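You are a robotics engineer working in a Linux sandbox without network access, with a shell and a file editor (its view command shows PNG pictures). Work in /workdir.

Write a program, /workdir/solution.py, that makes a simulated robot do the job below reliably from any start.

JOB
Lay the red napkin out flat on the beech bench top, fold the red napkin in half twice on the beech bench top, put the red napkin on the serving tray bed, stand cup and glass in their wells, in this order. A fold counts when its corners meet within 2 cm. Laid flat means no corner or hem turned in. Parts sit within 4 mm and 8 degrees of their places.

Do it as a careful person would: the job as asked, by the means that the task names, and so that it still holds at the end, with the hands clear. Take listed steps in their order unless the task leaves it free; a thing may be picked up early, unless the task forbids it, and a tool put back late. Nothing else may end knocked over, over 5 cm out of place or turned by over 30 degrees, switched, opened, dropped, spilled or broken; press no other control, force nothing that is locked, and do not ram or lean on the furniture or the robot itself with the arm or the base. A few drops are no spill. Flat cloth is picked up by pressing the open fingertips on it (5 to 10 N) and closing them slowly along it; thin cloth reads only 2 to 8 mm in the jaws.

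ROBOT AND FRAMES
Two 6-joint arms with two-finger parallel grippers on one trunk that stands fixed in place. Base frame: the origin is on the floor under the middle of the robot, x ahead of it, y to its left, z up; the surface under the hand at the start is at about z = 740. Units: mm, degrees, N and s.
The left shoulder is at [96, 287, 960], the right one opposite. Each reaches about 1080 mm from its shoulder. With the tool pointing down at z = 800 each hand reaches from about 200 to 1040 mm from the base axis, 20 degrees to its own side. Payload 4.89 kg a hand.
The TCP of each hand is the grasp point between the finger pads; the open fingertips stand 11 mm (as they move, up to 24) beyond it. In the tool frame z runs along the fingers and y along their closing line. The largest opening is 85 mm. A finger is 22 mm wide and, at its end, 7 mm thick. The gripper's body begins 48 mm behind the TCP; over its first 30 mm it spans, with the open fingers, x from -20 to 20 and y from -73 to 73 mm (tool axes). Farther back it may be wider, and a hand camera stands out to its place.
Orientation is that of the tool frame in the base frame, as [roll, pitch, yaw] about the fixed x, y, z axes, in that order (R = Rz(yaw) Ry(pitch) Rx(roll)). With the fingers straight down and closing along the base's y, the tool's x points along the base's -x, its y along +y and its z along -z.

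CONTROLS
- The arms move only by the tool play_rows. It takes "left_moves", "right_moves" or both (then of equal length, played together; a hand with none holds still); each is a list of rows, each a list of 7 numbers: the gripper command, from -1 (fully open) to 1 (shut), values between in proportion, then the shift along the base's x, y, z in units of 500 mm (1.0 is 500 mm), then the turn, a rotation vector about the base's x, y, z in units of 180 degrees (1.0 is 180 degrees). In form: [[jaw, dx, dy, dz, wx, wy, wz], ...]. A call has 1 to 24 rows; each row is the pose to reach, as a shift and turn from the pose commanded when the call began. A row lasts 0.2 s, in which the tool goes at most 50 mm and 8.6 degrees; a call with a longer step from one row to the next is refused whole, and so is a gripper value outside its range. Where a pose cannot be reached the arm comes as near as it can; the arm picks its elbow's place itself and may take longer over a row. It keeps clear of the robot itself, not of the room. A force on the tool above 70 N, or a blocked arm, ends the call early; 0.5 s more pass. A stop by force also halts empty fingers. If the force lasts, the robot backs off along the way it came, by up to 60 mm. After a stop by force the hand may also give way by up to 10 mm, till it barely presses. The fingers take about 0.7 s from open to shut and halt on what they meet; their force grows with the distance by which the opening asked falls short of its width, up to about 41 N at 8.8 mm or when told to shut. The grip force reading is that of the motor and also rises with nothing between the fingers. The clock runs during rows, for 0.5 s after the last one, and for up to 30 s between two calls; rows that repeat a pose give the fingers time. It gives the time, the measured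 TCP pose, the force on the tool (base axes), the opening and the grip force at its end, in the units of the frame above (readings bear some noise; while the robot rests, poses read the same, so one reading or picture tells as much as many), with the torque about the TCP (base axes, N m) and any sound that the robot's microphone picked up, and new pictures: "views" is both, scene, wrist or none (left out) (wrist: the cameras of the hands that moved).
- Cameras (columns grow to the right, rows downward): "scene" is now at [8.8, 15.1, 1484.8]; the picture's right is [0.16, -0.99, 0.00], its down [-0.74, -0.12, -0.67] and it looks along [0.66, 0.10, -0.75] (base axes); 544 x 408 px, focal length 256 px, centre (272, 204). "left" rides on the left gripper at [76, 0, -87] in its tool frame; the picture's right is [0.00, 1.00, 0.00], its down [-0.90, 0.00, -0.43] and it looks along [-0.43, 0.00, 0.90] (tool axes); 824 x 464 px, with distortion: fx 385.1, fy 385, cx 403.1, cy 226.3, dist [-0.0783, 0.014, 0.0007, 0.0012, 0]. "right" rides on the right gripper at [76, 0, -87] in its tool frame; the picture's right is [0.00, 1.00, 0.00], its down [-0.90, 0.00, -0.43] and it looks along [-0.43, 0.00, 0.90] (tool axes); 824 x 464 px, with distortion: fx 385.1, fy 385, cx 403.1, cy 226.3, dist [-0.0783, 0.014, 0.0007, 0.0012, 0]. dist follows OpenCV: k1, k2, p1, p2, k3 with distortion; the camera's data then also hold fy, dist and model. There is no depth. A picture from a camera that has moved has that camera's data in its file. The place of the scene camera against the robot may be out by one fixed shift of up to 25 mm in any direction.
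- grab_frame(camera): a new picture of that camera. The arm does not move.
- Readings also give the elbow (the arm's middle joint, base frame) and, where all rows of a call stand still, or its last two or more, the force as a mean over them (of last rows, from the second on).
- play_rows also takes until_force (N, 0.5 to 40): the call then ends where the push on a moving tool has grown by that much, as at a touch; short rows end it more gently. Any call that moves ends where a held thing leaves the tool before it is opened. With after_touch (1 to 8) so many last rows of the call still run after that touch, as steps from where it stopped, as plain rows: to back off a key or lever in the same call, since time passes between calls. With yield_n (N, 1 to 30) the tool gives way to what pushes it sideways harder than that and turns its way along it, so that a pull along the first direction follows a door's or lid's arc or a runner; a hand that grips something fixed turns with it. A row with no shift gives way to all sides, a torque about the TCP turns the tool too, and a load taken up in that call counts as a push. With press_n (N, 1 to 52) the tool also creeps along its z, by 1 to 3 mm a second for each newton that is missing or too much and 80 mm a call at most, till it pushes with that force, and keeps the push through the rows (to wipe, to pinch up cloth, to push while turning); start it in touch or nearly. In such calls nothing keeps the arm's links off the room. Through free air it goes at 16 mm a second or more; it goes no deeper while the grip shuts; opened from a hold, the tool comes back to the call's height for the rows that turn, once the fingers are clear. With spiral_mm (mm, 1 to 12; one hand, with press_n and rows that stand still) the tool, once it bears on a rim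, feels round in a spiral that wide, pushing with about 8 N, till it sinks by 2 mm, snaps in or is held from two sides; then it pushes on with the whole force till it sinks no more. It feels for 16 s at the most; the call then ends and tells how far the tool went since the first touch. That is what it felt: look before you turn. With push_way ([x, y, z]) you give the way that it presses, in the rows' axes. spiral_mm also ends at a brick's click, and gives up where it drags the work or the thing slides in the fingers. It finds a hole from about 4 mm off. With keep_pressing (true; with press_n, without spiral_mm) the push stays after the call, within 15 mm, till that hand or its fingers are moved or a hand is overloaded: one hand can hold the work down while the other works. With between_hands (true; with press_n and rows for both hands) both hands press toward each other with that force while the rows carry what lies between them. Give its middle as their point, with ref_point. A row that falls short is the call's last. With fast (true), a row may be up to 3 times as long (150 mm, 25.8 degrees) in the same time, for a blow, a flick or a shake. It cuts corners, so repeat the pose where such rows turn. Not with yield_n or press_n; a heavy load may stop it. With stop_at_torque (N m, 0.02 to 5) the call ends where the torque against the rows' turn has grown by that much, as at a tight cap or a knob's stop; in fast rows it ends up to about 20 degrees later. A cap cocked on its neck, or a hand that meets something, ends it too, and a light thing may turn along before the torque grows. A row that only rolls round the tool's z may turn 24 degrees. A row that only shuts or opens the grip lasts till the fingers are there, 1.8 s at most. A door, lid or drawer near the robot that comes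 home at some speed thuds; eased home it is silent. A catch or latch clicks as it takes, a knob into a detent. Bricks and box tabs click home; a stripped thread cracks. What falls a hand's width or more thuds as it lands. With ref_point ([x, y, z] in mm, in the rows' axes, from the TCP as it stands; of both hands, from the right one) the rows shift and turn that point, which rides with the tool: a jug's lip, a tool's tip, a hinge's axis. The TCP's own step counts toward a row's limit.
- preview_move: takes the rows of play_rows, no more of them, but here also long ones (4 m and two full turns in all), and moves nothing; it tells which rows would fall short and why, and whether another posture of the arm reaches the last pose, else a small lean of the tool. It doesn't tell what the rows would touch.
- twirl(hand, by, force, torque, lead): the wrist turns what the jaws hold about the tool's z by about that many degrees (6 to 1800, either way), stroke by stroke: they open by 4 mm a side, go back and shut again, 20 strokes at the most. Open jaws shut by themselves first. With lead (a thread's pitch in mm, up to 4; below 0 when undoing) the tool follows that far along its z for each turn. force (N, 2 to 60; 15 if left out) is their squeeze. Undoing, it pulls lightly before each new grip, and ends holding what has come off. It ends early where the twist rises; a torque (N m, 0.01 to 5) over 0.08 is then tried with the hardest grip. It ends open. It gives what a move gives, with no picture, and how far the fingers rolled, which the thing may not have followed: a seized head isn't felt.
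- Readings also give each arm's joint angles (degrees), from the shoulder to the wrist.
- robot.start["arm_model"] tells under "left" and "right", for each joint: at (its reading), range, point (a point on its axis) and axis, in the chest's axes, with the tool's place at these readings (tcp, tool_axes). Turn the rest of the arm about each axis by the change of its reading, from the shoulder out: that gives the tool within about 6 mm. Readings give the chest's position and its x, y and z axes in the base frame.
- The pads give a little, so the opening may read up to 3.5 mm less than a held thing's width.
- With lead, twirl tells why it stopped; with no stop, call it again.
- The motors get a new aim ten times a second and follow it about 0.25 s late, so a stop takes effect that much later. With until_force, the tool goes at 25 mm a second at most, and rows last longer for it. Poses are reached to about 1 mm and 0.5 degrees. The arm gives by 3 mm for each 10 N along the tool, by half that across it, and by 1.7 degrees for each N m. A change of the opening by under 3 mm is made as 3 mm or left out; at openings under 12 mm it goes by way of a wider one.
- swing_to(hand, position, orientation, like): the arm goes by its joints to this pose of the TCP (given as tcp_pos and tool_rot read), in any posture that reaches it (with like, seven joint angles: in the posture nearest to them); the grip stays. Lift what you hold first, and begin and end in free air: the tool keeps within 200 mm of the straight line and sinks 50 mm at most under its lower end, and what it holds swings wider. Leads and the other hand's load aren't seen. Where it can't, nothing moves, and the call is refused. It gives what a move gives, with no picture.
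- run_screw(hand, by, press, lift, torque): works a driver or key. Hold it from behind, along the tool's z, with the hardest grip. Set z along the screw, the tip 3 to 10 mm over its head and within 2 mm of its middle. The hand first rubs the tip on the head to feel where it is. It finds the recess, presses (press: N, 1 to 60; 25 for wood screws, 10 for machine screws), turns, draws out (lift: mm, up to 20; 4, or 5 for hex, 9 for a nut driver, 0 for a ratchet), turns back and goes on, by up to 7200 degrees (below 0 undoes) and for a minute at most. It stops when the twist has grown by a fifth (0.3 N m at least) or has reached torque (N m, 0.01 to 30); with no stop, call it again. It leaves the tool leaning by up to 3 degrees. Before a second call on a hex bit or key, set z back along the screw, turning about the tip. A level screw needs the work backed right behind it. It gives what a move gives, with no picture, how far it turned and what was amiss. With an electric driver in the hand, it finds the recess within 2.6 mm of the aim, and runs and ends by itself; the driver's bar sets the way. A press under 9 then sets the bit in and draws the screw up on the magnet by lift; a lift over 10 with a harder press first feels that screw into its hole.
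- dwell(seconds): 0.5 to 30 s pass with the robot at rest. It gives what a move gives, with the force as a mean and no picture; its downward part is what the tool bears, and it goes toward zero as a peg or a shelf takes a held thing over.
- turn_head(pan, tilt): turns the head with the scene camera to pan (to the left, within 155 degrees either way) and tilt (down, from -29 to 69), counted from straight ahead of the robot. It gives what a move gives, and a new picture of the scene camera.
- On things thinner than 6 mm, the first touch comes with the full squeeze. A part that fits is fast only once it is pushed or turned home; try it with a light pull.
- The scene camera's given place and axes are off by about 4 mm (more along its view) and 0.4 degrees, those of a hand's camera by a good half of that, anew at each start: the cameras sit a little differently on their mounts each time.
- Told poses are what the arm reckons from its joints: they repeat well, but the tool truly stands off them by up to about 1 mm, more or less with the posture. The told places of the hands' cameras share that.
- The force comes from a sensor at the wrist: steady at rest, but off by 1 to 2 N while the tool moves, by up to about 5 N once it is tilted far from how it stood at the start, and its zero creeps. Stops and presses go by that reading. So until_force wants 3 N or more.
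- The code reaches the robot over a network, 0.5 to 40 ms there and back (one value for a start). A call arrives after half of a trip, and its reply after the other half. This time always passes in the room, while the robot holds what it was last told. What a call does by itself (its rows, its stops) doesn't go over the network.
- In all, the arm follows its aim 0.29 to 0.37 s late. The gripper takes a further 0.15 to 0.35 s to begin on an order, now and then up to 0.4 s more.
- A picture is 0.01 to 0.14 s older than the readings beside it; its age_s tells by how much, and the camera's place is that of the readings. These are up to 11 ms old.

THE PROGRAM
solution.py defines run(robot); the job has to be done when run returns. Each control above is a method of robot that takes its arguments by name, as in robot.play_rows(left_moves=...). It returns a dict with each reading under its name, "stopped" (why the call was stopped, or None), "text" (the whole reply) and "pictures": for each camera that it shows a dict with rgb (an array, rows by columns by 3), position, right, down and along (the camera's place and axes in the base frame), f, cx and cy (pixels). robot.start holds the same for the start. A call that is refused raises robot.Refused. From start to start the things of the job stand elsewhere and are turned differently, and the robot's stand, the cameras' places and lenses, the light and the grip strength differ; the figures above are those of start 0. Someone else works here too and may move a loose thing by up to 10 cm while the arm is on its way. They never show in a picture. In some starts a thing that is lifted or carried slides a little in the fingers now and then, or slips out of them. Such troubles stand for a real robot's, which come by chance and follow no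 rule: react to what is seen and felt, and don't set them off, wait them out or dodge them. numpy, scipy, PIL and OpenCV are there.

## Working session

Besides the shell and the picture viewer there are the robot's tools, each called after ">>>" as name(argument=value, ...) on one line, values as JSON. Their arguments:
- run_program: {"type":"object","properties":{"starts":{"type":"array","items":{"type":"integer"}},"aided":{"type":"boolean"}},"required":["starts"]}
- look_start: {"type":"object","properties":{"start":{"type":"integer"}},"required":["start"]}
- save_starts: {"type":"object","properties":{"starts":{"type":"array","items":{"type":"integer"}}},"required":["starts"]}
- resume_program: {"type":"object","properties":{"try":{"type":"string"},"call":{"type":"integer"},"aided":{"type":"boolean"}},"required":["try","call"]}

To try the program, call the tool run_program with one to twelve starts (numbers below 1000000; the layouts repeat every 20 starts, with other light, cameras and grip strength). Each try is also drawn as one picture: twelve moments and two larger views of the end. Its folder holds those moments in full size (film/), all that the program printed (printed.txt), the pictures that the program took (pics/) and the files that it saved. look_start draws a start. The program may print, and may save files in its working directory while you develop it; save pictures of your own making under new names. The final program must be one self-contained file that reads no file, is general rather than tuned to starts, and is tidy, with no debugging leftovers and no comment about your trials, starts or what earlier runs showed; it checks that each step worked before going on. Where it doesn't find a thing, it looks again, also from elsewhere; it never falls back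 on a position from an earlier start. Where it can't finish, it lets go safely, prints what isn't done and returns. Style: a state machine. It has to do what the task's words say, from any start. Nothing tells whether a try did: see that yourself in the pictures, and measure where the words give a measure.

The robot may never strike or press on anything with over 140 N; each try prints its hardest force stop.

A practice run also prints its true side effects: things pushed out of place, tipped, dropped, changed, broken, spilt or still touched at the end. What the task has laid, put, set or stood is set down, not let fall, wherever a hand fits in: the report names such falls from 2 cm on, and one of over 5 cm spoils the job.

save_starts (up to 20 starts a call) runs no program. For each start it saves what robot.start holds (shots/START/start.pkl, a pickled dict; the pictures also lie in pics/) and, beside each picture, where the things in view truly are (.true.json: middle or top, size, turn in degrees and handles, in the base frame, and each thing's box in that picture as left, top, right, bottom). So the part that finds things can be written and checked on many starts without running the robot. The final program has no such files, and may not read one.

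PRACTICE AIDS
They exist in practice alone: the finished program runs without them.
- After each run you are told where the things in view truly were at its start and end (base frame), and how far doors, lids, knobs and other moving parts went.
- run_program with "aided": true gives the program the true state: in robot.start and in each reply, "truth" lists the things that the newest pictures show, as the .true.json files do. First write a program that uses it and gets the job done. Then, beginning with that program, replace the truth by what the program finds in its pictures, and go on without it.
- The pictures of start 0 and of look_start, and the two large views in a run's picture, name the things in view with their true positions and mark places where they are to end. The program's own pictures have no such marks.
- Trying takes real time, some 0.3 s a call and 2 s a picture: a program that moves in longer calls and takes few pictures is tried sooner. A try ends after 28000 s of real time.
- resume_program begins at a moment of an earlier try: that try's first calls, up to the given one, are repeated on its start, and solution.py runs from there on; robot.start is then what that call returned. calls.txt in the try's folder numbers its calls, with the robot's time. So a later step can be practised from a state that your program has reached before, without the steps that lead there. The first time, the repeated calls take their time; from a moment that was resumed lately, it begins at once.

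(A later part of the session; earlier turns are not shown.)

```bash
cd /workdir; ls; wc -l src/*; cat build.sh; cat src/a_motion.py
```

```text
__pycache__
build.sh
dev
pics
runs
shots
solution.py
src
src_bak1
src_bak2
start0
   339 src/a_motion.py
   427 src/b_vision.py
   216 src/c_plan.py
   360 src/d_skills.py
    29 src/dev.py
   351 src/e_job.py
    52 src/x_base.py
    21 src/x_c1.py
    34 src/x_common.py
     5 src/x_e1.py
    27 src/x_e2.py
     6 src/x_e3.py
    13 src/x_e4.py
     8 src/x_e5.py
    12 src/x_e6.py
    17 src/x_f1.py
    11 src/x_f2.py
     8 src/x_f3.py
    19 src/x_f4.py
     4 src/x_f5.py
    18 src/x_f6.py
    17 src/x_g1.py
    16 src/x_g2.py
    15 src/x_g3.py
    44 src/x_h.py
    17 src/x_i1.py
    42 src/x_k.py
     2 src/x_k1.py
     2 src/x_k2.py
    36 src/x_m1.py
    39 src/x_n.py
    36 src/x_o.py
    15 src/x_p1.py
    15 src/x_p2.py
    54 src/x_q.py
    58 src/x_r.py
    67 src/x_s.py
    21 src/x_s1.py
    46 src/x_t.py
    26 src/x_u.py
    21 src/x_z1.py
  2566 total
#!/bin/sh
cd /workdir/src
if [ "$1" = final ]; then cat head.py a_motion.py b_vision.py c_plan.py d_skills.py e_job.py | grep -v '#dev$' > ../solution.py
else cat a_motion.py dev.py b_vision.py c_plan.py d_skills.py e_job.py $1 > ../solution.py; fi
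python3 -m py_compile ../solution.py
import collections
import contextlib
import itertools

import cv2
import numpy as np
from scipy import ndimage, optimize
from scipy.spatial.distance import cdist
from scipy.spatial.transform import Rotation

HANDS = ("left", "right")
SIDE = {"left": 1, "right": -1}
BENCH_Z = 740.0
TIP = 24.0          # from the TCP to the ends of the shut fingers
OPEN = 85.0
NAPKIN = 350.0      # the length of its hems
HOVER = 60.0        # from where the fingers come down on cloth
UP = np.array([0.0, 0.0, 1.0])


class Setback(Exception):
    """A step did not work; the state machine looks again and decides anew."""


class Missed(Setback):
    """A pinch came up empty and has been opened again."""


# ------------------------------------------------------------------ geometry

def unit(v):
    v = np.asarray(v, float)
    return v / max(np.linalg.norm(v), 1e-9)


def norm(v):
    return float(np.linalg.norm(v))


def bearing(v):
    return float(np.degrees(np.arctan2(v[1], v[0])))


def heading(degrees):
    return np.array([np.cos(np.radians(degrees)), np.sin(np.radians(degrees))])


def left_of(v):
    return np.array([-v[1], v[0]])


def wrap(degrees, period=360.0):
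    return (degrees + period / 2) % period - period / 2


def other(hand):
    return HANDS[hand == "left"]


def pose(xy, height, yaw, lean=(0.0, 0.0)):
    """A hand's pose: where the shut fingertips are (height over the bench), the way its
    camera faces (the jaws close across it), and the degrees the fingertips swing along x and y."""
    return np.array([xy[0], xy[1], BENCH_Z + height, yaw, lean[0], lean[1]], float)


def shifted(p, xy=(0.0, 0.0), up=0.0):
    return p + [xy[0], xy[1], up, 0, 0, 0]


def at_height(p, height):
    return shifted(p, up=BENCH_Z + height - p[2])


def height_of(p):
    return p[2] - BENCH_Z


def middle_of(poses):
    return np.mean([p[:2] for p in poses.values()], axis=0)


def turned(v, degrees):
    c, s = heading(degrees)
    return c * v + s * left_of(v)


def tool_axes(p):
    c, s = heading(p[3])
    upright = np.array([[-c, -s, 0.0], [-s, c, 0.0], [0.0, 0.0, -1.0]])
    return cv2.Rodrigues(np.radians([p[5], -p[4], 0.0]))[0] @ upright


# ------------------------------------------------------------------ the arms' shape

class Arm:
    """Where the links of one arm stand for a pose of its hand."""
    UPPER, FORE, OFFSET, WRIST, TOOL = 425.0, 392.0, 134.0, 100.0, 242.0
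    SILL_Z, SILL_DEPTH = 960.0, 65.0
    walls = np.array([np.inf, np.inf])      # behind the bench and to its left, once it has been seen

    def __init__(self, hand, p):
        self.side, self.p, self.axes = SIDE[hand], p, tool_axes(p)
        self.base = self.base_of(hand)
        z = self.axes[:, 2]
        self.wrist = p[:3] - (TIP + self.TOOL) * z
        out = (self.wrist - self.base)[:2]
        self.azimuth = bearing(out) + self.side * np.degrees(
            np.arcsin(min(1.0, self.OFFSET / norm(out))))
        c, s = heading(self.azimuth)
        self.ahead, self.across = np.array([c, s, 0.0]), np.array([-s, c, 0.0])
        self.knuckle = unit([-z[2] * c, -z[2] * s, z[0] * c + z[1] * s])
        end = self.wrist - self.WRIST * self.knuckle - self.base
        self.span = np.array([end @ self.ahead, end[2]])
        roll = bearing([-self.axes[:, 0] @ self.knuckle, self.axes[:, 1] @ -self.knuckle])
        self.roll = p[3] - self.azimuth + wrap(roll - p[3] + self.azimuth)

    @staticmethod
    def base_of(hand):
        return np.array([60.0, 420.0 * SIDE[hand], 960.0])

    def spare_reach(self):
        return min(self.UPPER + self.FORE - 8 - norm(self.span), self.span[0] - 170)

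    def is_possible(self):
        x, y, z = self.axes[2]
        lowest = min(80 * x - 125 * z - 20 * abs(y) - 32, -80 * z - 52 * abs(y) - 20)
        return (self.spare_reach() >= 0 and abs(self.roll) <= 171 and height_of(self.p) + lowest > 16
                and self.clears_walls())

    def clears_walls(self):
        if np.all(self.wrist[:2] < self.walls - 330):
            return True
        centres, radii = self.spheres()
        room = self.walls - centres[:, :2] - radii[:, None]
        room[np.abs(centres[:, 2] - self.SILL_Z) < radii + 45, 1] -= self.SILL_DEPTH
        return room.min() > 15

    def spheres(self):
        """Centres and radii of balls that together cover the forearm, wrist, gripper and camera."""
        x, y, z = self.axes.T
        d = min(norm(self.span), self.UPPER + self.FORE)
        rise = bearing(self.span) + np.degrees(np.arccos(np.clip(
            (d * d + self.UPPER ** 2 - self.FORE ** 2) / (2 * d * self.UPPER), -1, 1)))
        c, s = heading(rise)
        elbow = self.base + self.UPPER * (c * self.ahead + s * UP)
        inward = -self.side * self.across
        end = self.base + self.span[0] * self.ahead + self.span[1] * UP
        joint, tip = end + self.OFFSET * inward, self.p[:3]
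        rods = [(elbow, elbow + 150 * inward, 60, 4), (elbow, end, 46, 10),
                (end - 25 * inward, joint, 44, 5), (joint - 25 * self.knuckle, self.wrist, 44, 4),
                (self.wrist - 25 * z, tip - 115 * z, 44, 6),
                (tip - 80 * z - 52 * y, tip - 80 * z + 52 * y, 24, 4),
                (tip - 40 * z - 35 * y, tip - 40 * z + 35 * y, 18, 3),
                (tip - 125 * z + 80 * x - 20 * y, tip - 125 * z + 80 * x + 20 * y, 32, 2)]
        centres = [a + (b - a) * np.linspace(0, 1, n)[:, None] for a, b, _, n in rods]
        return np.vstack(centres), np.concatenate([[r] * n for _, _, r, n in rods])


def clearance(left, right):
    (a, ra), (b, rb) = Arm("left", left).spheres(), Arm("right", right).spheres()
    return float((cdist(a, b) - ra[:, None] - rb).min())


def room_beside(hand, p, poses):
    """The clearance between the arms with this hand at p and the other one where poses has it."""
    return clearance(**{**poses, hand: p})


def within_reach(hand, p, most=40.0):
    """The pose itself, or with the fingers swung as far as the arm needs to get there and keep off the wall."""
    swings = np.arange(0.0, most + 1, 4.0)[:, None]
    out = p[:2] - Arm.base_of(hand)[:2]
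    reaching = p + swings * np.r_[0, 0, 0, 0, unit(out) * np.sign(norm(out) - 500)]
    p = next((q for q in reaching if Arm(hand, q).spare_reach() >= 6), p)
    return next((q for q in p + swings * [0, 0, 0, 0, 0, 1] if Arm(hand, q).clears_walls()), p)


def nearest_yaw(hand, p, period=360.0, prefer=None):
    """The same grip, turned by whole periods so that the wrist stays within its range."""
    middle = Arm(hand, p).azimuth
    yaws = [y for y in p[3] + period * np.arange(-8, 9) if abs(y - middle) <= 162]
    prefer = middle if prefer is None else prefer
    q = p.copy()
    q[3] = min(yaws, key=lambda y: abs(y - prefer)) if yaws else middle + wrap(p[3] - middle)
    return q


def looking_down(xy, height, yaw, back=12.0):
    """The pose that holds the hand's camera at this height over xy, with the fingers swung back out of its view."""
    p = pose(xy, height, yaw, -back * heading(yaw))
    p[:3] -= tool_axes(p) @ [76.0, 0.0, -87.0 - TIP]
    return p


# ------------------------------------------------------------------ moving

class Hands:
    """Moves both hands along straight legs, after checking reach and the room between the arms."""
    ROOM, TRAVEL_HEIGHT = 15.0, 120.0
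    REST = {h: pose((430, 480 * SIDE[h]), 320, 0) for h in HANDS}

    def __init__(self, robot):
        self.robot, self.reading = robot, dict(robot.start)
        self.jaw = {h: min(self.gap(h), OPEN) if self.gap(h) > 12 else 0.0 for h in HANDS}
        self.holding = {h: None for h in HANDS}
        self.mounting = {h: np.zeros(4) for h in HANDS}

    def call(self, control, **arguments):
        try:
            reply = getattr(self.robot, control)(**arguments)
        except self.robot.Refused as refusal:
            raise Setback(f"refused: {refusal}") from None
        self.reading.update(reply)
        return reply

    def gap(self, hand):
        return self.reading[hand + "_finger_gap"]

    def force(self, hand):
        return np.array(self.reading[hand + "_force"], float)

    def pose(self, hand):
        axes = Rotation.from_euler("xyz", self.reading[hand + "_tool_rot"], degrees=True).as_matrix()
        z = axes[:, 2]
        lean = unit(z[:2]) * np.degrees(np.arccos(np.clip(-z[2], -1, 1)))
        upright = cv2.Rodrigues(np.radians([-lean[1], lean[0], 0.0]))[0] @ axes
        p = np.r_[self.reading[hand + "_tcp_pos"] + TIP * z, bearing(-upright[:, 0]), lean]
        arm = Arm(hand, p)
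        p[3] += wrap(arm.roll) - arm.roll
        return p

    def poses(self):
        return {h: self.pose(h) for h in HANDS}

    def picture(self, hand):
        picture = Picture(self.call("grab_frame", camera=hand)["pictures"][hand], self.mounting[hand])
        picture.hide_fingers(self.gap(hand))
        picture.hide_arm(Arm(other(hand), self.pose(other(hand))))
        return picture

    @staticmethod
    def rows(start, ways, step):
        """For each hand the poses, row by row, that lead from start through its waypoints."""
        rows, last = {h: [] for h in ways}, dict(start)
        for goals in zip(*ways.values()):
            changes = {h: goal - last[h] for h, goal in zip(ways, goals)}
            count = int(np.ceil(max(max((norm(c[:3]) + 0.42 * norm(c[4:])) / step,
                                        (abs(c[3]) + norm(c[4:])) / 7.5, 1) for c in changes.values())))
            for h, change in changes.items():
                rows[h] += [last[h] + change * k / count for k in range(1, count + 1)]
                last[h] = rows[h][-1]
        return rows

    @classmethod
    def is_free(cls, start, ways, step=45.0):
        rows = cls.rows(start, ways, step)
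        least = min(cls.ROOM, clearance(start["left"], start["right"]) - 1)
        for poses in zip(*rows.values()):
            now = {**start, **dict(zip(rows, poses))}
            if not all(norm(now[h] - start[h]) < 25 or Arm(h, now[h]).is_possible() for h in rows):
                return False
            if clearance(now["left"], now["right"]) < least:
                return False
        return True

    def play(self, rows, gaps, **options):
        """Plays rows of poses and openings; tells whether a touch ended them."""
        total = len(next(iter(rows.values())))
        for first in range(0, total, 24):
            moves = {}
            for h in rows:
                now = self.pose(h)
                axes = tool_axes(now)
                moves[h + "_moves"] = []
                for p, gap in zip(rows[h][first:first + 24], gaps[h][first:first + 24]):
                    goal = tool_axes(p)
                    shift = (p[:3] - TIP * goal[:, 2]) - (now[:3] - TIP * axes[:, 2])
                    turn = Rotation.from_matrix(goal @ axes.T).as_rotvec()
                    moves[h + "_moves"].append([1 - 2 * gap / OPEN, *shift / 500, *turn / np.pi])
                    self.jaw[h] = gap
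            reply = self.call("play_rows", **moves, **options)
            if reply["stopped"] and "until_force" in options:
                return True
            if reply["stopped"]:
                raise Setback(f"stopped: {reply['stopped']}")
            if any(norm(self.pose(h)[:2] - rows[h][:first + 24][-1][:2]) > 15 for h in rows):
                raise Setback("a hand fell short of its aim")
        return False

    def move(self, ways, step=42.0, gap=None, short=False, **options):
        """Takes each hand named in ways through its list of poses; a short move up or down is always made."""
        start = self.poses()
        if not short and not self.is_free(start, ways):
            log('NOT FREE', start, ways)  #dev
            raise Setback("the way is out of reach or too near the other arm")
        rows = self.rows(start, ways, step)
        gaps = {h: [self.jaw[h] if gap is None else gap] * len(rows[h]) for h in rows}
        return self.play(rows, gaps, **options)

    def overhead(self, hand, first, last, bend):
        """Up, across and down; with a bend, the arm swings round at its first or its last reach."""
        ends = [at_height(p, max(height_of(p), self.TRAVEL_HEIGHT)) for p in (first, last)]
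        if bend is not None:
            base, via = Arm.base_of(hand)[:2], np.mean(ends, axis=0)
            via[:2] = base + norm(ends[bend][:2] - base) * unit(ends[1 - bend][:2] - base)
            ends.insert(1, via)
        return [within_reach(hand, p) for p in ends] + [last]

    def route(self, goals, start=None):
        """The moves that take empty hands to their goals, high over the bench; None if there are none."""
        start = start or self.poses()
        idle = {h: self.REST[h] for h in HANDS if h not in goals and not self.holding[h]}
        rests = {h: self.REST[h] for h in goals}
        singly = [{h: goal} for h, goal in goals.items()]
        orders = [[goals], [{**goals, **idle}], [idle, goals], singly, singly[::-1],
                  [{**rests, **idle}, goals], [rests, *singly], [rests, *singly[::-1]]]
        for bend, order in itertools.product((None, 0, 1), orders):
            now, moves = dict(start), []
            for stage in filter(None, order):
                moves.append({h: self.overhead(h, now[h], goal, bend) for h, goal in stage.items()})
                if not self.is_free(now, moves[-1]):
                    break
                now.update(stage)
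            else:
                return moves
        return None

    def travel(self, goals, gap=OPEN):
        moves = self.route(goals)
        if moves is None:
            log('NO ROUTE', self.poses(), goals)  #dev
            raise Setback("no free way for the hands")
        for ways in moves:
            self.move(ways, step=48.0, gap=gap)

    def grip(self, hands, openings, **options):
        """Runs the jaws through these openings where the hands stand."""
        return self.play({h: [self.pose(h)] * len(openings) for h in hands},
                         {h: list(openings) for h in hands}, **options)
```

```bash
cd /workdir; cat src/b_vision.py
```

```text
# ------------------------------------------------------------------ pictures and maps

# Mixtures of the logarithms of red, green and blue; all but the first ignore the light's strength.
GREY, TAN, WARM, ORANGE, RED = np.float32([[0.3, 0.4, 0.3], [1, -1, 0], [1, 0, -1], [0, 1, -1], [1, -2, 1]])


class Grid:
    """A level raster over the bench; rows run along x and columns along y."""

    def __init__(self, low, high, cell):
        self.low, self.cell = np.asarray(low, float), cell
        self.shape = tuple(np.ceil((np.asarray(high) - self.low) / cell).astype(int))

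    @classmethod
    def around(cls, xy, half, cell):
        return cls(np.asarray(xy[:2]) - half, np.asarray(xy[:2]) + half, cell)

    def xy(self, index):
        return self.low + np.asarray(index, float) * self.cell

    def points(self):
        return self.xy(np.moveaxis(np.indices(self.shape), 0, -1))

    def sample(self, image, xy, outside=0.0):
        index = np.moveaxis((np.asarray(xy) - self.low) / self.cell, -1, 0)
        return ndimage.map_coordinates(image, index.reshape(2, -1), np.float32, order=1,
                                       cval=outside).reshape(index.shape[1:])

    def blur(self, image, mm):
        return cv2.GaussianBlur(image.astype(np.float32), (0, 0), mm / self.cell)

    def spread(self, image, mask, mm):
        """The local mean of the image over the mask, carried on to where the mask is not."""
        shrink = max(1.0, mm / self.cell / 3)
        small = [cv2.resize(np.float32(part), None, fx=1 / shrink, fy=1 / shrink, interpolation=cv2.INTER_AREA)
                 for part in (image * mask, mask)]
        total, share = [ndimage.gaussian_filter(part, mm / self.cell / shrink) + 1e-3 * part.mean()
                        for part in small]
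        return cv2.resize(total / (share + 1e-12), self.shape[::-1])

    def peak(self, image):
        return self.xy(np.unravel_index(np.argmax(image), self.shape))

    def morph(self, mask, operation, mm):
        size = 2 * max(1, round(mm / self.cell)) + 1
        disc = cv2.getStructuringElement(cv2.MORPH_ELLIPSE, (size, size))
        return cv2.morphologyEx(mask.astype(np.uint8), operation, disc) > 0

    def depth(self, mask, border=True):
        """How far each cell of the mask lies from what is not in it."""
        padded = np.pad(mask, 1, constant_values=not border).astype(np.uint8)
        return cv2.distanceTransform(padded, cv2.DIST_L2, 5)[1:-1, 1:-1] * self.cell

    def outline(self, mask):
        contours = cv2.findContours(mask.astype(np.uint8), cv2.RETR_EXTERNAL, cv2.CHAIN_APPROX_NONE)[0]
        return self.xy(max(contours, key=cv2.contourArea)[:, 0, ::-1])

    def area(self, mask):
        return float(mask.sum() * self.cell ** 2)


class Picture:
    """A hand camera's picture, with the parts that show the robot itself marked as hidden."""

    def __init__(self, data, mounting=np.zeros(4)):
        self.rgb = np.asarray(data["rgb"], np.float32)
        self.axes = np.array([data["right"], data["down"], data["along"]], float)
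        self.origin = data["position"] + mounting[:2] @ self.axes[:2]
        self.axes = cv2.Rodrigues(np.array([mounting[3], -mounting[2], 0.0]))[0] @ self.axes
        self.focus = np.array([data["f"], data.get("fy", data["f"])])
        self.centre = np.array([data["cx"], data["cy"]], float)
        self.lens = data.get("dist", [0.0] * 5)
        self.clear = np.ones(self.rgb.shape[:2], np.uint8)

    def project(self, points):
        seen = (points - self.origin) @ self.axes.T
        x, y = np.moveaxis(np.clip(seen[..., :2] / np.maximum(seen[..., 2:], 1.0), -1.6, 1.6), -1, 0)
        k1, k2, p1, p2, k3 = self.lens
        r2 = x * x + y * y
        gain = 1 + r2 * (k1 + r2 * (k2 + r2 * k3))
        bent = np.stack([x * gain + 2 * p1 * x * y + p2 * (r2 + 2 * x * x),
                         y * gain + p1 * (r2 + 2 * y * y) + 2 * p2 * x * y], -1)
        return bent * self.focus + self.centre

    def hide_fingers(self, gap):
        height, width = self.clear.shape
        inner, top = 1.75 * gap - 14, 258 + 0.2 * gap
        for side in (-1, 1):
            shape = [(inner, top), (inner + 65, top), (inner + 140, top + 75), (inner + 340, height),
                     (inner, height)]
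            cv2.fillPoly(self.clear, [np.int32([(self.centre[0] + side * u, v) for u, v in shape])], 0)

    def hide_arm(self, arm):
        for centre, radius in zip(*arm.spheres()):
            distance = (centre - self.origin) @ self.axes[2]
            if distance > 0.6 * norm(centre - self.origin):
                size = self.focus[0] * (radius + 12) * norm(centre - self.origin) / distance ** 2
                cv2.circle(self.clear, tuple(self.project(centre).astype(int).tolist()), int(size), 0, -1)

    def on_plane(self, xy, height):
        """The colours at these points of a level plane, and a weight that is 0 where they are unseen."""
        points = np.dstack([xy, np.full(xy.shape[:2], BENCH_Z + height)])
        pixels = self.project(points).astype(np.float32)
        colours = cv2.remap(self.rgb, pixels, None, cv2.INTER_LINEAR, borderMode=cv2.BORDER_REPLICATE)
        room = cv2.distanceTransform(np.pad(self.clear, 1), cv2.DIST_L2, 3)[1:-1, 1:-1]
        room = np.clip(cv2.remap(room, pixels, None, cv2.INTER_LINEAR) - 2, 0, 30) / 30
        return colours, room * (300 / np.linalg.norm(points - self.origin, axis=-1)) ** 3


class Map:
    """Pictures laid onto one level plane, as logarithms of their colours."""

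    def __init__(self, pictures, grid, height):
        views = [picture.on_plane(grid.points(), height) for picture in pictures]
        self.views = [(np.log(colours + 6), weight ** 3) for colours, weight in views if weight.any()]
        self.total = sum((weight for _, weight in self.views), np.zeros(grid.shape))
        self.grid, self.seen = grid, self.total > 0

    def blend(self, feature):
        """A feature, worked out for each picture alone and averaged in favour of the nearest."""
        parts = (feature(logs, weight > 0) * weight for logs, weight in self.views)
        return sum(parts, np.zeros(self.grid.shape)) / np.where(self.seen, self.total, 1.0)

    def mix(self, amounts):
        return self.blend(lambda logs, seen: logs @ amounts)

    def contrast(self, mm):
        """Brightness against that of the surroundings."""
        return self.blend(lambda logs, seen: logs @ GREY - self.grid.spread(logs @ GREY, seen, mm))

    def dark_lines(self):
        size = 2 * round(4 / self.grid.cell) + 1
        return self.blend(lambda logs, seen: ndimage.black_tophat(logs @ GREY, size))


# ------------------------------------------------------------------ bench, tray, cup and glass

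class Bench:
    """The bench top: the rectangle ahead of the robot over which the tan colour lasts."""

    def __init__(self, pictures):
        grid = Grid((160, -760), (1320, 1100), 4.0)
        view = Map(pictures, grid, 0.0)
        xs, ys = grid.points()[:, 0, 0], grid.points()[0, :, 1]
        tan = view.mix(TAN) * (view.mix(RED) < 0.25)

        def ends(places, band, inside):
            middle = np.searchsorted(places, inside)
            for way in (-1, 1):
                part = band[middle::way]
                drop = np.argmax(np.r_[np.median(part[:-5] - part[5:], axis=1) > 0.07, True])
                yield places[middle] + way * grid.cell * (drop + 3.5)

        near, far = ends(xs, (tan + 0.25 * view.mix(GREY))[:, (ys > -280) & (ys < 680)], 740)
        right, left = ends(ys, tan[(xs > near + 20) & (xs < near + 600)].T, 100)
        self.low, self.high = np.array([near, right]), np.array([far, left])
        if np.any(self.high - self.low < (500, 900)):
            raise Setback("the bench top was not made out")

    def depth(self, xy):
        return np.minimum(xy - self.low, self.high - xy).min(-1)

    def grid(self, cell):
        return Grid(self.low, self.high, cell)


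class Tray:
    """The serving tray; its first axis points from the bed to the wells."""
    HALF, HEIGHT, FLOOR, BED = np.array([165.0, 125.0]), 14.0, 6.0, (-42.0, 0.0)
    LABELS = ((84.0, 58.0), (84.0, -58.0))

    def __init__(self, centre, yaw):
        self.centre, self.yaw = np.array(centre, float), yaw
        self.axes = np.array([heading(yaw), heading(yaw + 90)])

    def at(self, local):
        return self.centre + np.asarray(local) @ self.axes

    def distance(self, xy):
        beyond = np.abs((xy - self.centre) @ self.axes.T) - self.HALF
        return np.linalg.norm(np.maximum(beyond, 0), axis=-1) + np.minimum(beyond.max(-1), 0)

    @classmethod
    def find(cls, pictures, bench):
        """Fits a rectangle that is darker inside along all its border, with lettering at one end."""
        grid = bench.grid(4.0)
        view = Map(pictures, grid, cls.HEIGHT)
        slopes = np.float32([view.blend(lambda logs, seen: np.gradient(logs @ GREY, axis=k)) for k in (0, 1)])
        slopes /= np.hypot(np.hypot(*slopes), 0.1)
        lettering = grid.blur(np.clip(view.contrast(5), 0, 0.4), 8)
        stencil, guesses = Grid.around((0, 0), 222, 4.0).points() + 2, []
        for yaw in range(0, 180, 2):
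            distance = cls((0, 0), yaw).distance(stencil)
            border = np.exp(-(distance / 5) ** 2)
            score = sum(cv2.filter2D(slope, -1, np.float32(normal * border / border.sum() / grid.cell),
                                     borderType=cv2.BORDER_CONSTANT)
                        for slope, normal in zip(slopes, np.gradient(distance)))
            for tray in (cls(grid.peak(score), yaw), cls(grid.peak(score), yaw + 180)):
                guesses.append((score.max() + 2 * grid.sample(lettering, tray.at(cls.LABELS)).min(), tray))
        score, tray = max(guesses, key=lambda guess: guess[0])
        log('  tray score', round(score, 2), max(g[0] for g in guesses if abs(wrap(g[1].yaw - tray.yaw)) > 20).round(2))  #dev
        if score < 0.3:
            raise Setback("the tray was not found")
        return tray


def trace_circle(grid, image, radius, near, within, gain=None, strict=True):
    """The centre of the circle along which the image, or the given function of its outward slope,
    is greatest; None if too little of it is round."""
    rays = heading(np.arange(0, 360, 5.0)).T
    radii = radius + np.arange(-4, 4.1, 0.25)

    def response(centres, radii):
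        points = centres[..., None, None, :] + rays[:, None] * radii[:, None]
        if gain is None:
            return grid.sample(image, points)
        outward = rays[:, None] * 0.75
        return gain(grid.sample(image, points + outward) - grid.sample(image, points - outward))

    centres = Grid.around(near, within, 1.0).points().reshape(-1, 2)
    scores = np.sqrt(np.maximum(response(centres, np.array([radius])), 0)).mean((1, 2))
    centre = centres[np.argmax(scores)]
    found = radii[np.argmax(response(centre, radii), axis=1)]
    terms = np.c_[rays, np.ones(len(rays))]
    fit = optimize.least_squares(lambda q: terms @ q - found, [0, 0, radius], loss="cauchy", f_scale=0.4)
    log('  circle', radius, fit.x.round(2), 'round', np.mean(np.abs(fit.fun) < 0.9).round(2))  #dev
    if np.mean(np.abs(fit.fun) < 0.9) > (0.55 if strict else 0.35) and abs(fit.x[2] - radius) < (2 if strict else 4):
        return centre + fit.x[:2]
    return None


class Vessel:
    """The cup or the glass: its rim, its well in the tray and where it was seen last."""

    def __init__(self, name, radius, height, well, well_radius):
        self.name, self.radius, self.height = name, radius, height
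        self.well, self.well_radius = well, well_radius
        self.xy, self.handle, self.floor = None, None, 0.0
        self.parked = self.served = False

    def trace_well(self, picture, near):
        grid = Grid.around(near, 65, 0.5)
        grey = grid.blur(Map([picture], grid, Tray.HEIGHT).mix(GREY), 0.5)
        return trace_circle(grid, grey, self.well_radius, near, 28, lambda slope: slope)


class Cup(Vessel):
    def __init__(self):
        super().__init__("cup", 28.0, 55.0, (119.0, 58.0), 19.2)

    def search(self, pictures, grid, allowed):
        orange = grid.blur(np.minimum(Map(pictures, grid, 0.8 * self.height).mix(ORANGE), 1.0), 16)
        orange = (orange - np.median(orange)) * allowed
        return grid.peak(orange) if orange.max() > 0.15 else None

    def trace(self, picture, near, strict=True):
        grid = Grid.around(near, 80, 0.5)
        view = Map([picture], grid, self.floor + self.height)
        tints = [grid.blur(view.mix(amounts), 0.5) for amounts in (TAN, ORANGE)]
        orange = np.minimum(np.hypot(*[tint - np.median(tint[view.seen]) for tint in tints]), 0.35)
        centre = trace_circle(grid, orange, self.radius, near, 27, lambda slope: -slope, strict)
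        if strict and centre is not None:
            angles = np.arange(0, 360, 3.0)
            spokes = centre + heading(angles).T[:, None] * np.arange(32, 44)[:, None]
            self.handle = angles[np.argmax(grid.sample(orange, spokes).mean(1))]
        return centre


class Glass(Vessel):
    def __init__(self):
        super().__init__("glass", 24.3, 76.0, (119.0, -58.0), 23.5)

    def search(self, pictures, grid, allowed):
        """A dark ring that is dark in each of its eighths."""
        lines = grid.blur(np.minimum(Map(pictures, grid, self.height).dark_lines(), 0.5), 1.5)
        stencil = Grid.around((0, 0), 20.5 * grid.cell, grid.cell).points() + grid.cell / 2
        ring = np.abs(np.linalg.norm(stencil, axis=-1) - self.radius) < 1.5
        eighth = np.floor(np.arctan2(stencil[..., 1], stencil[..., 0]) * 4 / np.pi) % 8
        arcs = [np.float32(ring & (eighth == k)) for k in range(8)]
        score = np.sort([cv2.filter2D(lines, -1, arc / arc.sum()) for arc in arcs], axis=0)[1] * allowed
        log('  glass score', score.max().round(3), (score * (np.linalg.norm(grid.points() - grid.peak(score), axis=-1) > 60)).max().round(3))  #dev
        return grid.peak(score) if score.max() > 0.07 else None

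    def trace(self, picture, near, strict=True):
        grid = Grid.around(near, 65, 0.5)
        lines = grid.blur(Map([picture], grid, self.floor + self.height).dark_lines(), 0.7)
        return trace_circle(grid, lines, self.radius, near, 27, strict=strict)


# ------------------------------------------------------------------ the napkin

class Cloth:
    """The napkin's outline: what is red, with the white stripes that adjoin it."""

    def __init__(self, pictures, bench, grid, height=2.0):
        self.grid = grid
        view = Map(pictures, grid, height)
        self.on_bench = bench.depth(grid.points()) > 3
        self.seen = view.seen & self.on_bench
        self.red = view.mix(RED) > 0.45
        mask = grid.morph(view.blend(self.likeness) > 0.5, cv2.MORPH_CLOSE, 2) & self.seen
        mask = grid.morph(ndimage.binary_fill_holes(mask), cv2.MORPH_OPEN, 1)
        labels, count = ndimage.label(mask)
        reds = ndimage.sum(self.red, labels, range(1, count + 1))
        if not count or reds.max() * grid.cell ** 2 < 1500:
            raise Setback("the napkin is not in view")
        self.mask = labels == 1 + np.argmax(reds)
        self.area, self.outline = grid.area(self.mask), grid.outline(self.mask)
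        self.centre = grid.points()[self.mask].mean(0)

    def likeness(self, logs, seen):
        """0 on the ground and 1 on the cloth."""
        grid, seen = self.grid, seen & self.on_bench
        red = grid.morph((logs @ RED > 0.45) & seen, cv2.MORPH_OPEN, 3)
        if not red.any():
            return np.zeros(grid.shape)
        away = grid.depth(~red, border=False)
        ground = seen & (away > 18)
        ground &= ~grid.morph(logs @ ORANGE > np.median(logs[ground] @ ORANGE) + 0.25, cv2.MORPH_DILATE, 5)
        base = grid.spread(logs @ RED, ground, 25)
        reddish = (logs @ RED - base) / np.maximum(grid.spread(logs @ RED, red, 15) - base, 0.5)
        pale = (grid.spread(logs @ WARM, ground, 25) - logs @ WARM) / 0.36
        bright = (logs[..., 2] - grid.spread(logs[..., 2], red, 15)) / 0.8
        on_dark = grid.spread(logs[..., 1], ground, 25) < grid.spread(logs[..., 1], red, 15) + 0.35
        white = np.where(on_dark, bright - 0.15, np.minimum(pale, bright))
        return (np.clip(1.25 * reddish - 0.125, 0, 1) + np.clip(1.25 * white - 0.125, 0, 1)) * (away < 20)

    def unseen_edge(self):
        """The points of the outline beyond which the napkin may go on out of view."""
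        blind = self.grid.morph(self.on_bench & ~self.seen, cv2.MORPH_DILATE, 5)
        return self.outline[self.grid.sample(np.float32(blind), self.outline, outside=1.0) > 0.5]

    def share_near(self, xy, radius):
        return self.grid.sample(self.grid.blur(self.mask, radius / 2), xy)

    def outward(self, xy, radius=40.0):
        """The direction in which the cloth ends at this point of its outline."""
        points = self.grid.points()[self.mask]
        return unit(xy - points[np.linalg.norm(points - xy, axis=1) < radius].mean(0))

    def border(self, xy, inward):
        """Where the line through xy in this direction first meets the cloth, as the mean over a finger's width."""
        line = xy + np.arange(-250, 250, 0.5)[:, None] * inward
        lines = line + np.arange(-10, 11, 2.5)[:, None, None] * left_of(inward)
        inside = self.grid.sample(np.float32(self.mask), lines) > 0.5
        firsts = inside.argmax(1)[inside.any(1)]
        return line[int(np.median(firsts))] if len(firsts) else xy

    def tips(self):
        """The outline's points, the likeliest corners first: those that are sharp and stand out beside a notch."""
        hull = cv2.convexHull(np.float32(self.outline))
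        notches = np.array([cv2.pointPolygonTest(hull, point.tolist(), True) for point in self.outline])
        standing_out = (notches * (cdist(self.outline, self.outline) < 60)).max(1)
        tips = []
        for point in self.outline[np.argsort(self.share_near(self.outline, 30) - standing_out / 200)]:
            if all(norm(point - tip) > 50 for tip in tips):
                tips.append(point)
        return tips

    def beside(self, tip, distance):
        """The two points of the outline that lie this far to either side of a tip."""
        ring = np.roll(self.outline, -np.argmin(np.linalg.norm(self.outline - tip, axis=1)), axis=0)
        far = np.flatnonzero(np.linalg.norm(ring - tip, axis=1) > distance)
        return [ring[far[0]], ring[far[-1]]] if len(far) else []

    def has_moved_in(self, picture):
        """Whether this picture's red matches the napkin's clearly better some way off than in place."""
        view = Map([picture], self.grid, 2.0)
        seen = view.seen & self.on_bench
        now = np.float32(np.where(view.mix(RED) > 0.45, 1, -1) * seen)
        reach = int(110 / self.grid.cell)
        before = np.pad(np.float32(np.where(self.red & self.mask, 1, -1)), reach, constant_values=-1)
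        agreement = cv2.matchTemplate(before, now, cv2.TM_CCORR) * self.grid.cell ** 2 / 2
        near = int(6 / self.grid.cell)
        in_place = agreement[reach - near:reach + near + 1, reach - near:reach + near + 1].max()
        log('  gain', round(agreement.max() - in_place), 'wrong', round(self.grid.area(seen) / 2 - in_place))  #dev
        return agreement.max() - in_place > 1500


class Quad:
    """An outline taken as four sides; side k runs anticlockwise from corner k to the next."""

    def __init__(self, cloth):
        outline = cloth.outline
        if cv2.contourArea(np.float32(outline), oriented=True) < 0:
            outline = outline[::-1]
        yaw = cv2.minAreaRect(np.float32(outline))[2]
        ends = [np.argmax(outline @ heading(yaw + 45 + 90 * k)) for k in range(4)]
        self.tips = outline[ends]
        self.edges = [outline[(a + np.arange((b - a) % len(outline) + 1)) % len(outline)]
                      for a, b in zip(ends, np.roll(ends, -1))]
        self.corners = np.array([self.meeting(k) for k in range(4)])
        self.bluntness = cdist(self.corners, outline).min(1)
        self.sides = np.linalg.norm(np.roll(self.corners, -1, 0) - self.corners, axis=1)
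        self.diagonals = np.linalg.norm(self.corners[:2] - self.corners[2:], axis=1)
        middles = [edge[len(edge) // 7:len(edge) - len(edge) // 7] for edge in self.edges]
        self.dents = np.array([((edge - self.corners[k]) @ left_of(self.along(k))).max()
                               for k, edge in enumerate(middles)])
        self.area, self.centre = cloth.area, self.corners.mean(0)

    def meeting(self, k):
        """Where the sides would meet if they ran on straight to this corner."""
        normals, offsets = [], []
        for edge in (self.edges[k - 1], self.edges[k]):
            distance = np.linalg.norm(edge - self.tips[k], axis=1)
            points = edge[(distance > 12) & (distance < 70)]
            if len(points) < 10:
                return self.tips[k]
            line = cv2.fitLine(np.float32(points), cv2.DIST_FAIR, 0, 0.01, 0.01).ravel()
            normals.append(left_of(line[:2]))
            offsets.append(normals[-1] @ line[2:])
        return np.linalg.solve(normals, offsets) if abs(np.linalg.det(normals)) > 0.4 else self.tips[k]

    def corner(self, k):
        return self.corners[k % 4]

    def along(self, k):
        return unit(self.corner(k + 1) - self.corner(k))

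    def on_side(self, k, share=0.5):
        """The outline's point across from this share of the way along a side."""
        aim = self.corner(k) + share * (self.corner(k + 1) - self.corner(k))
        edge, inward = self.edges[k % 4] - aim, left_of(self.along(k))
        near = np.argsort(np.abs(edge @ self.along(k)))[:15]
        return aim + inward * np.median(edge[near] @ inward)
```

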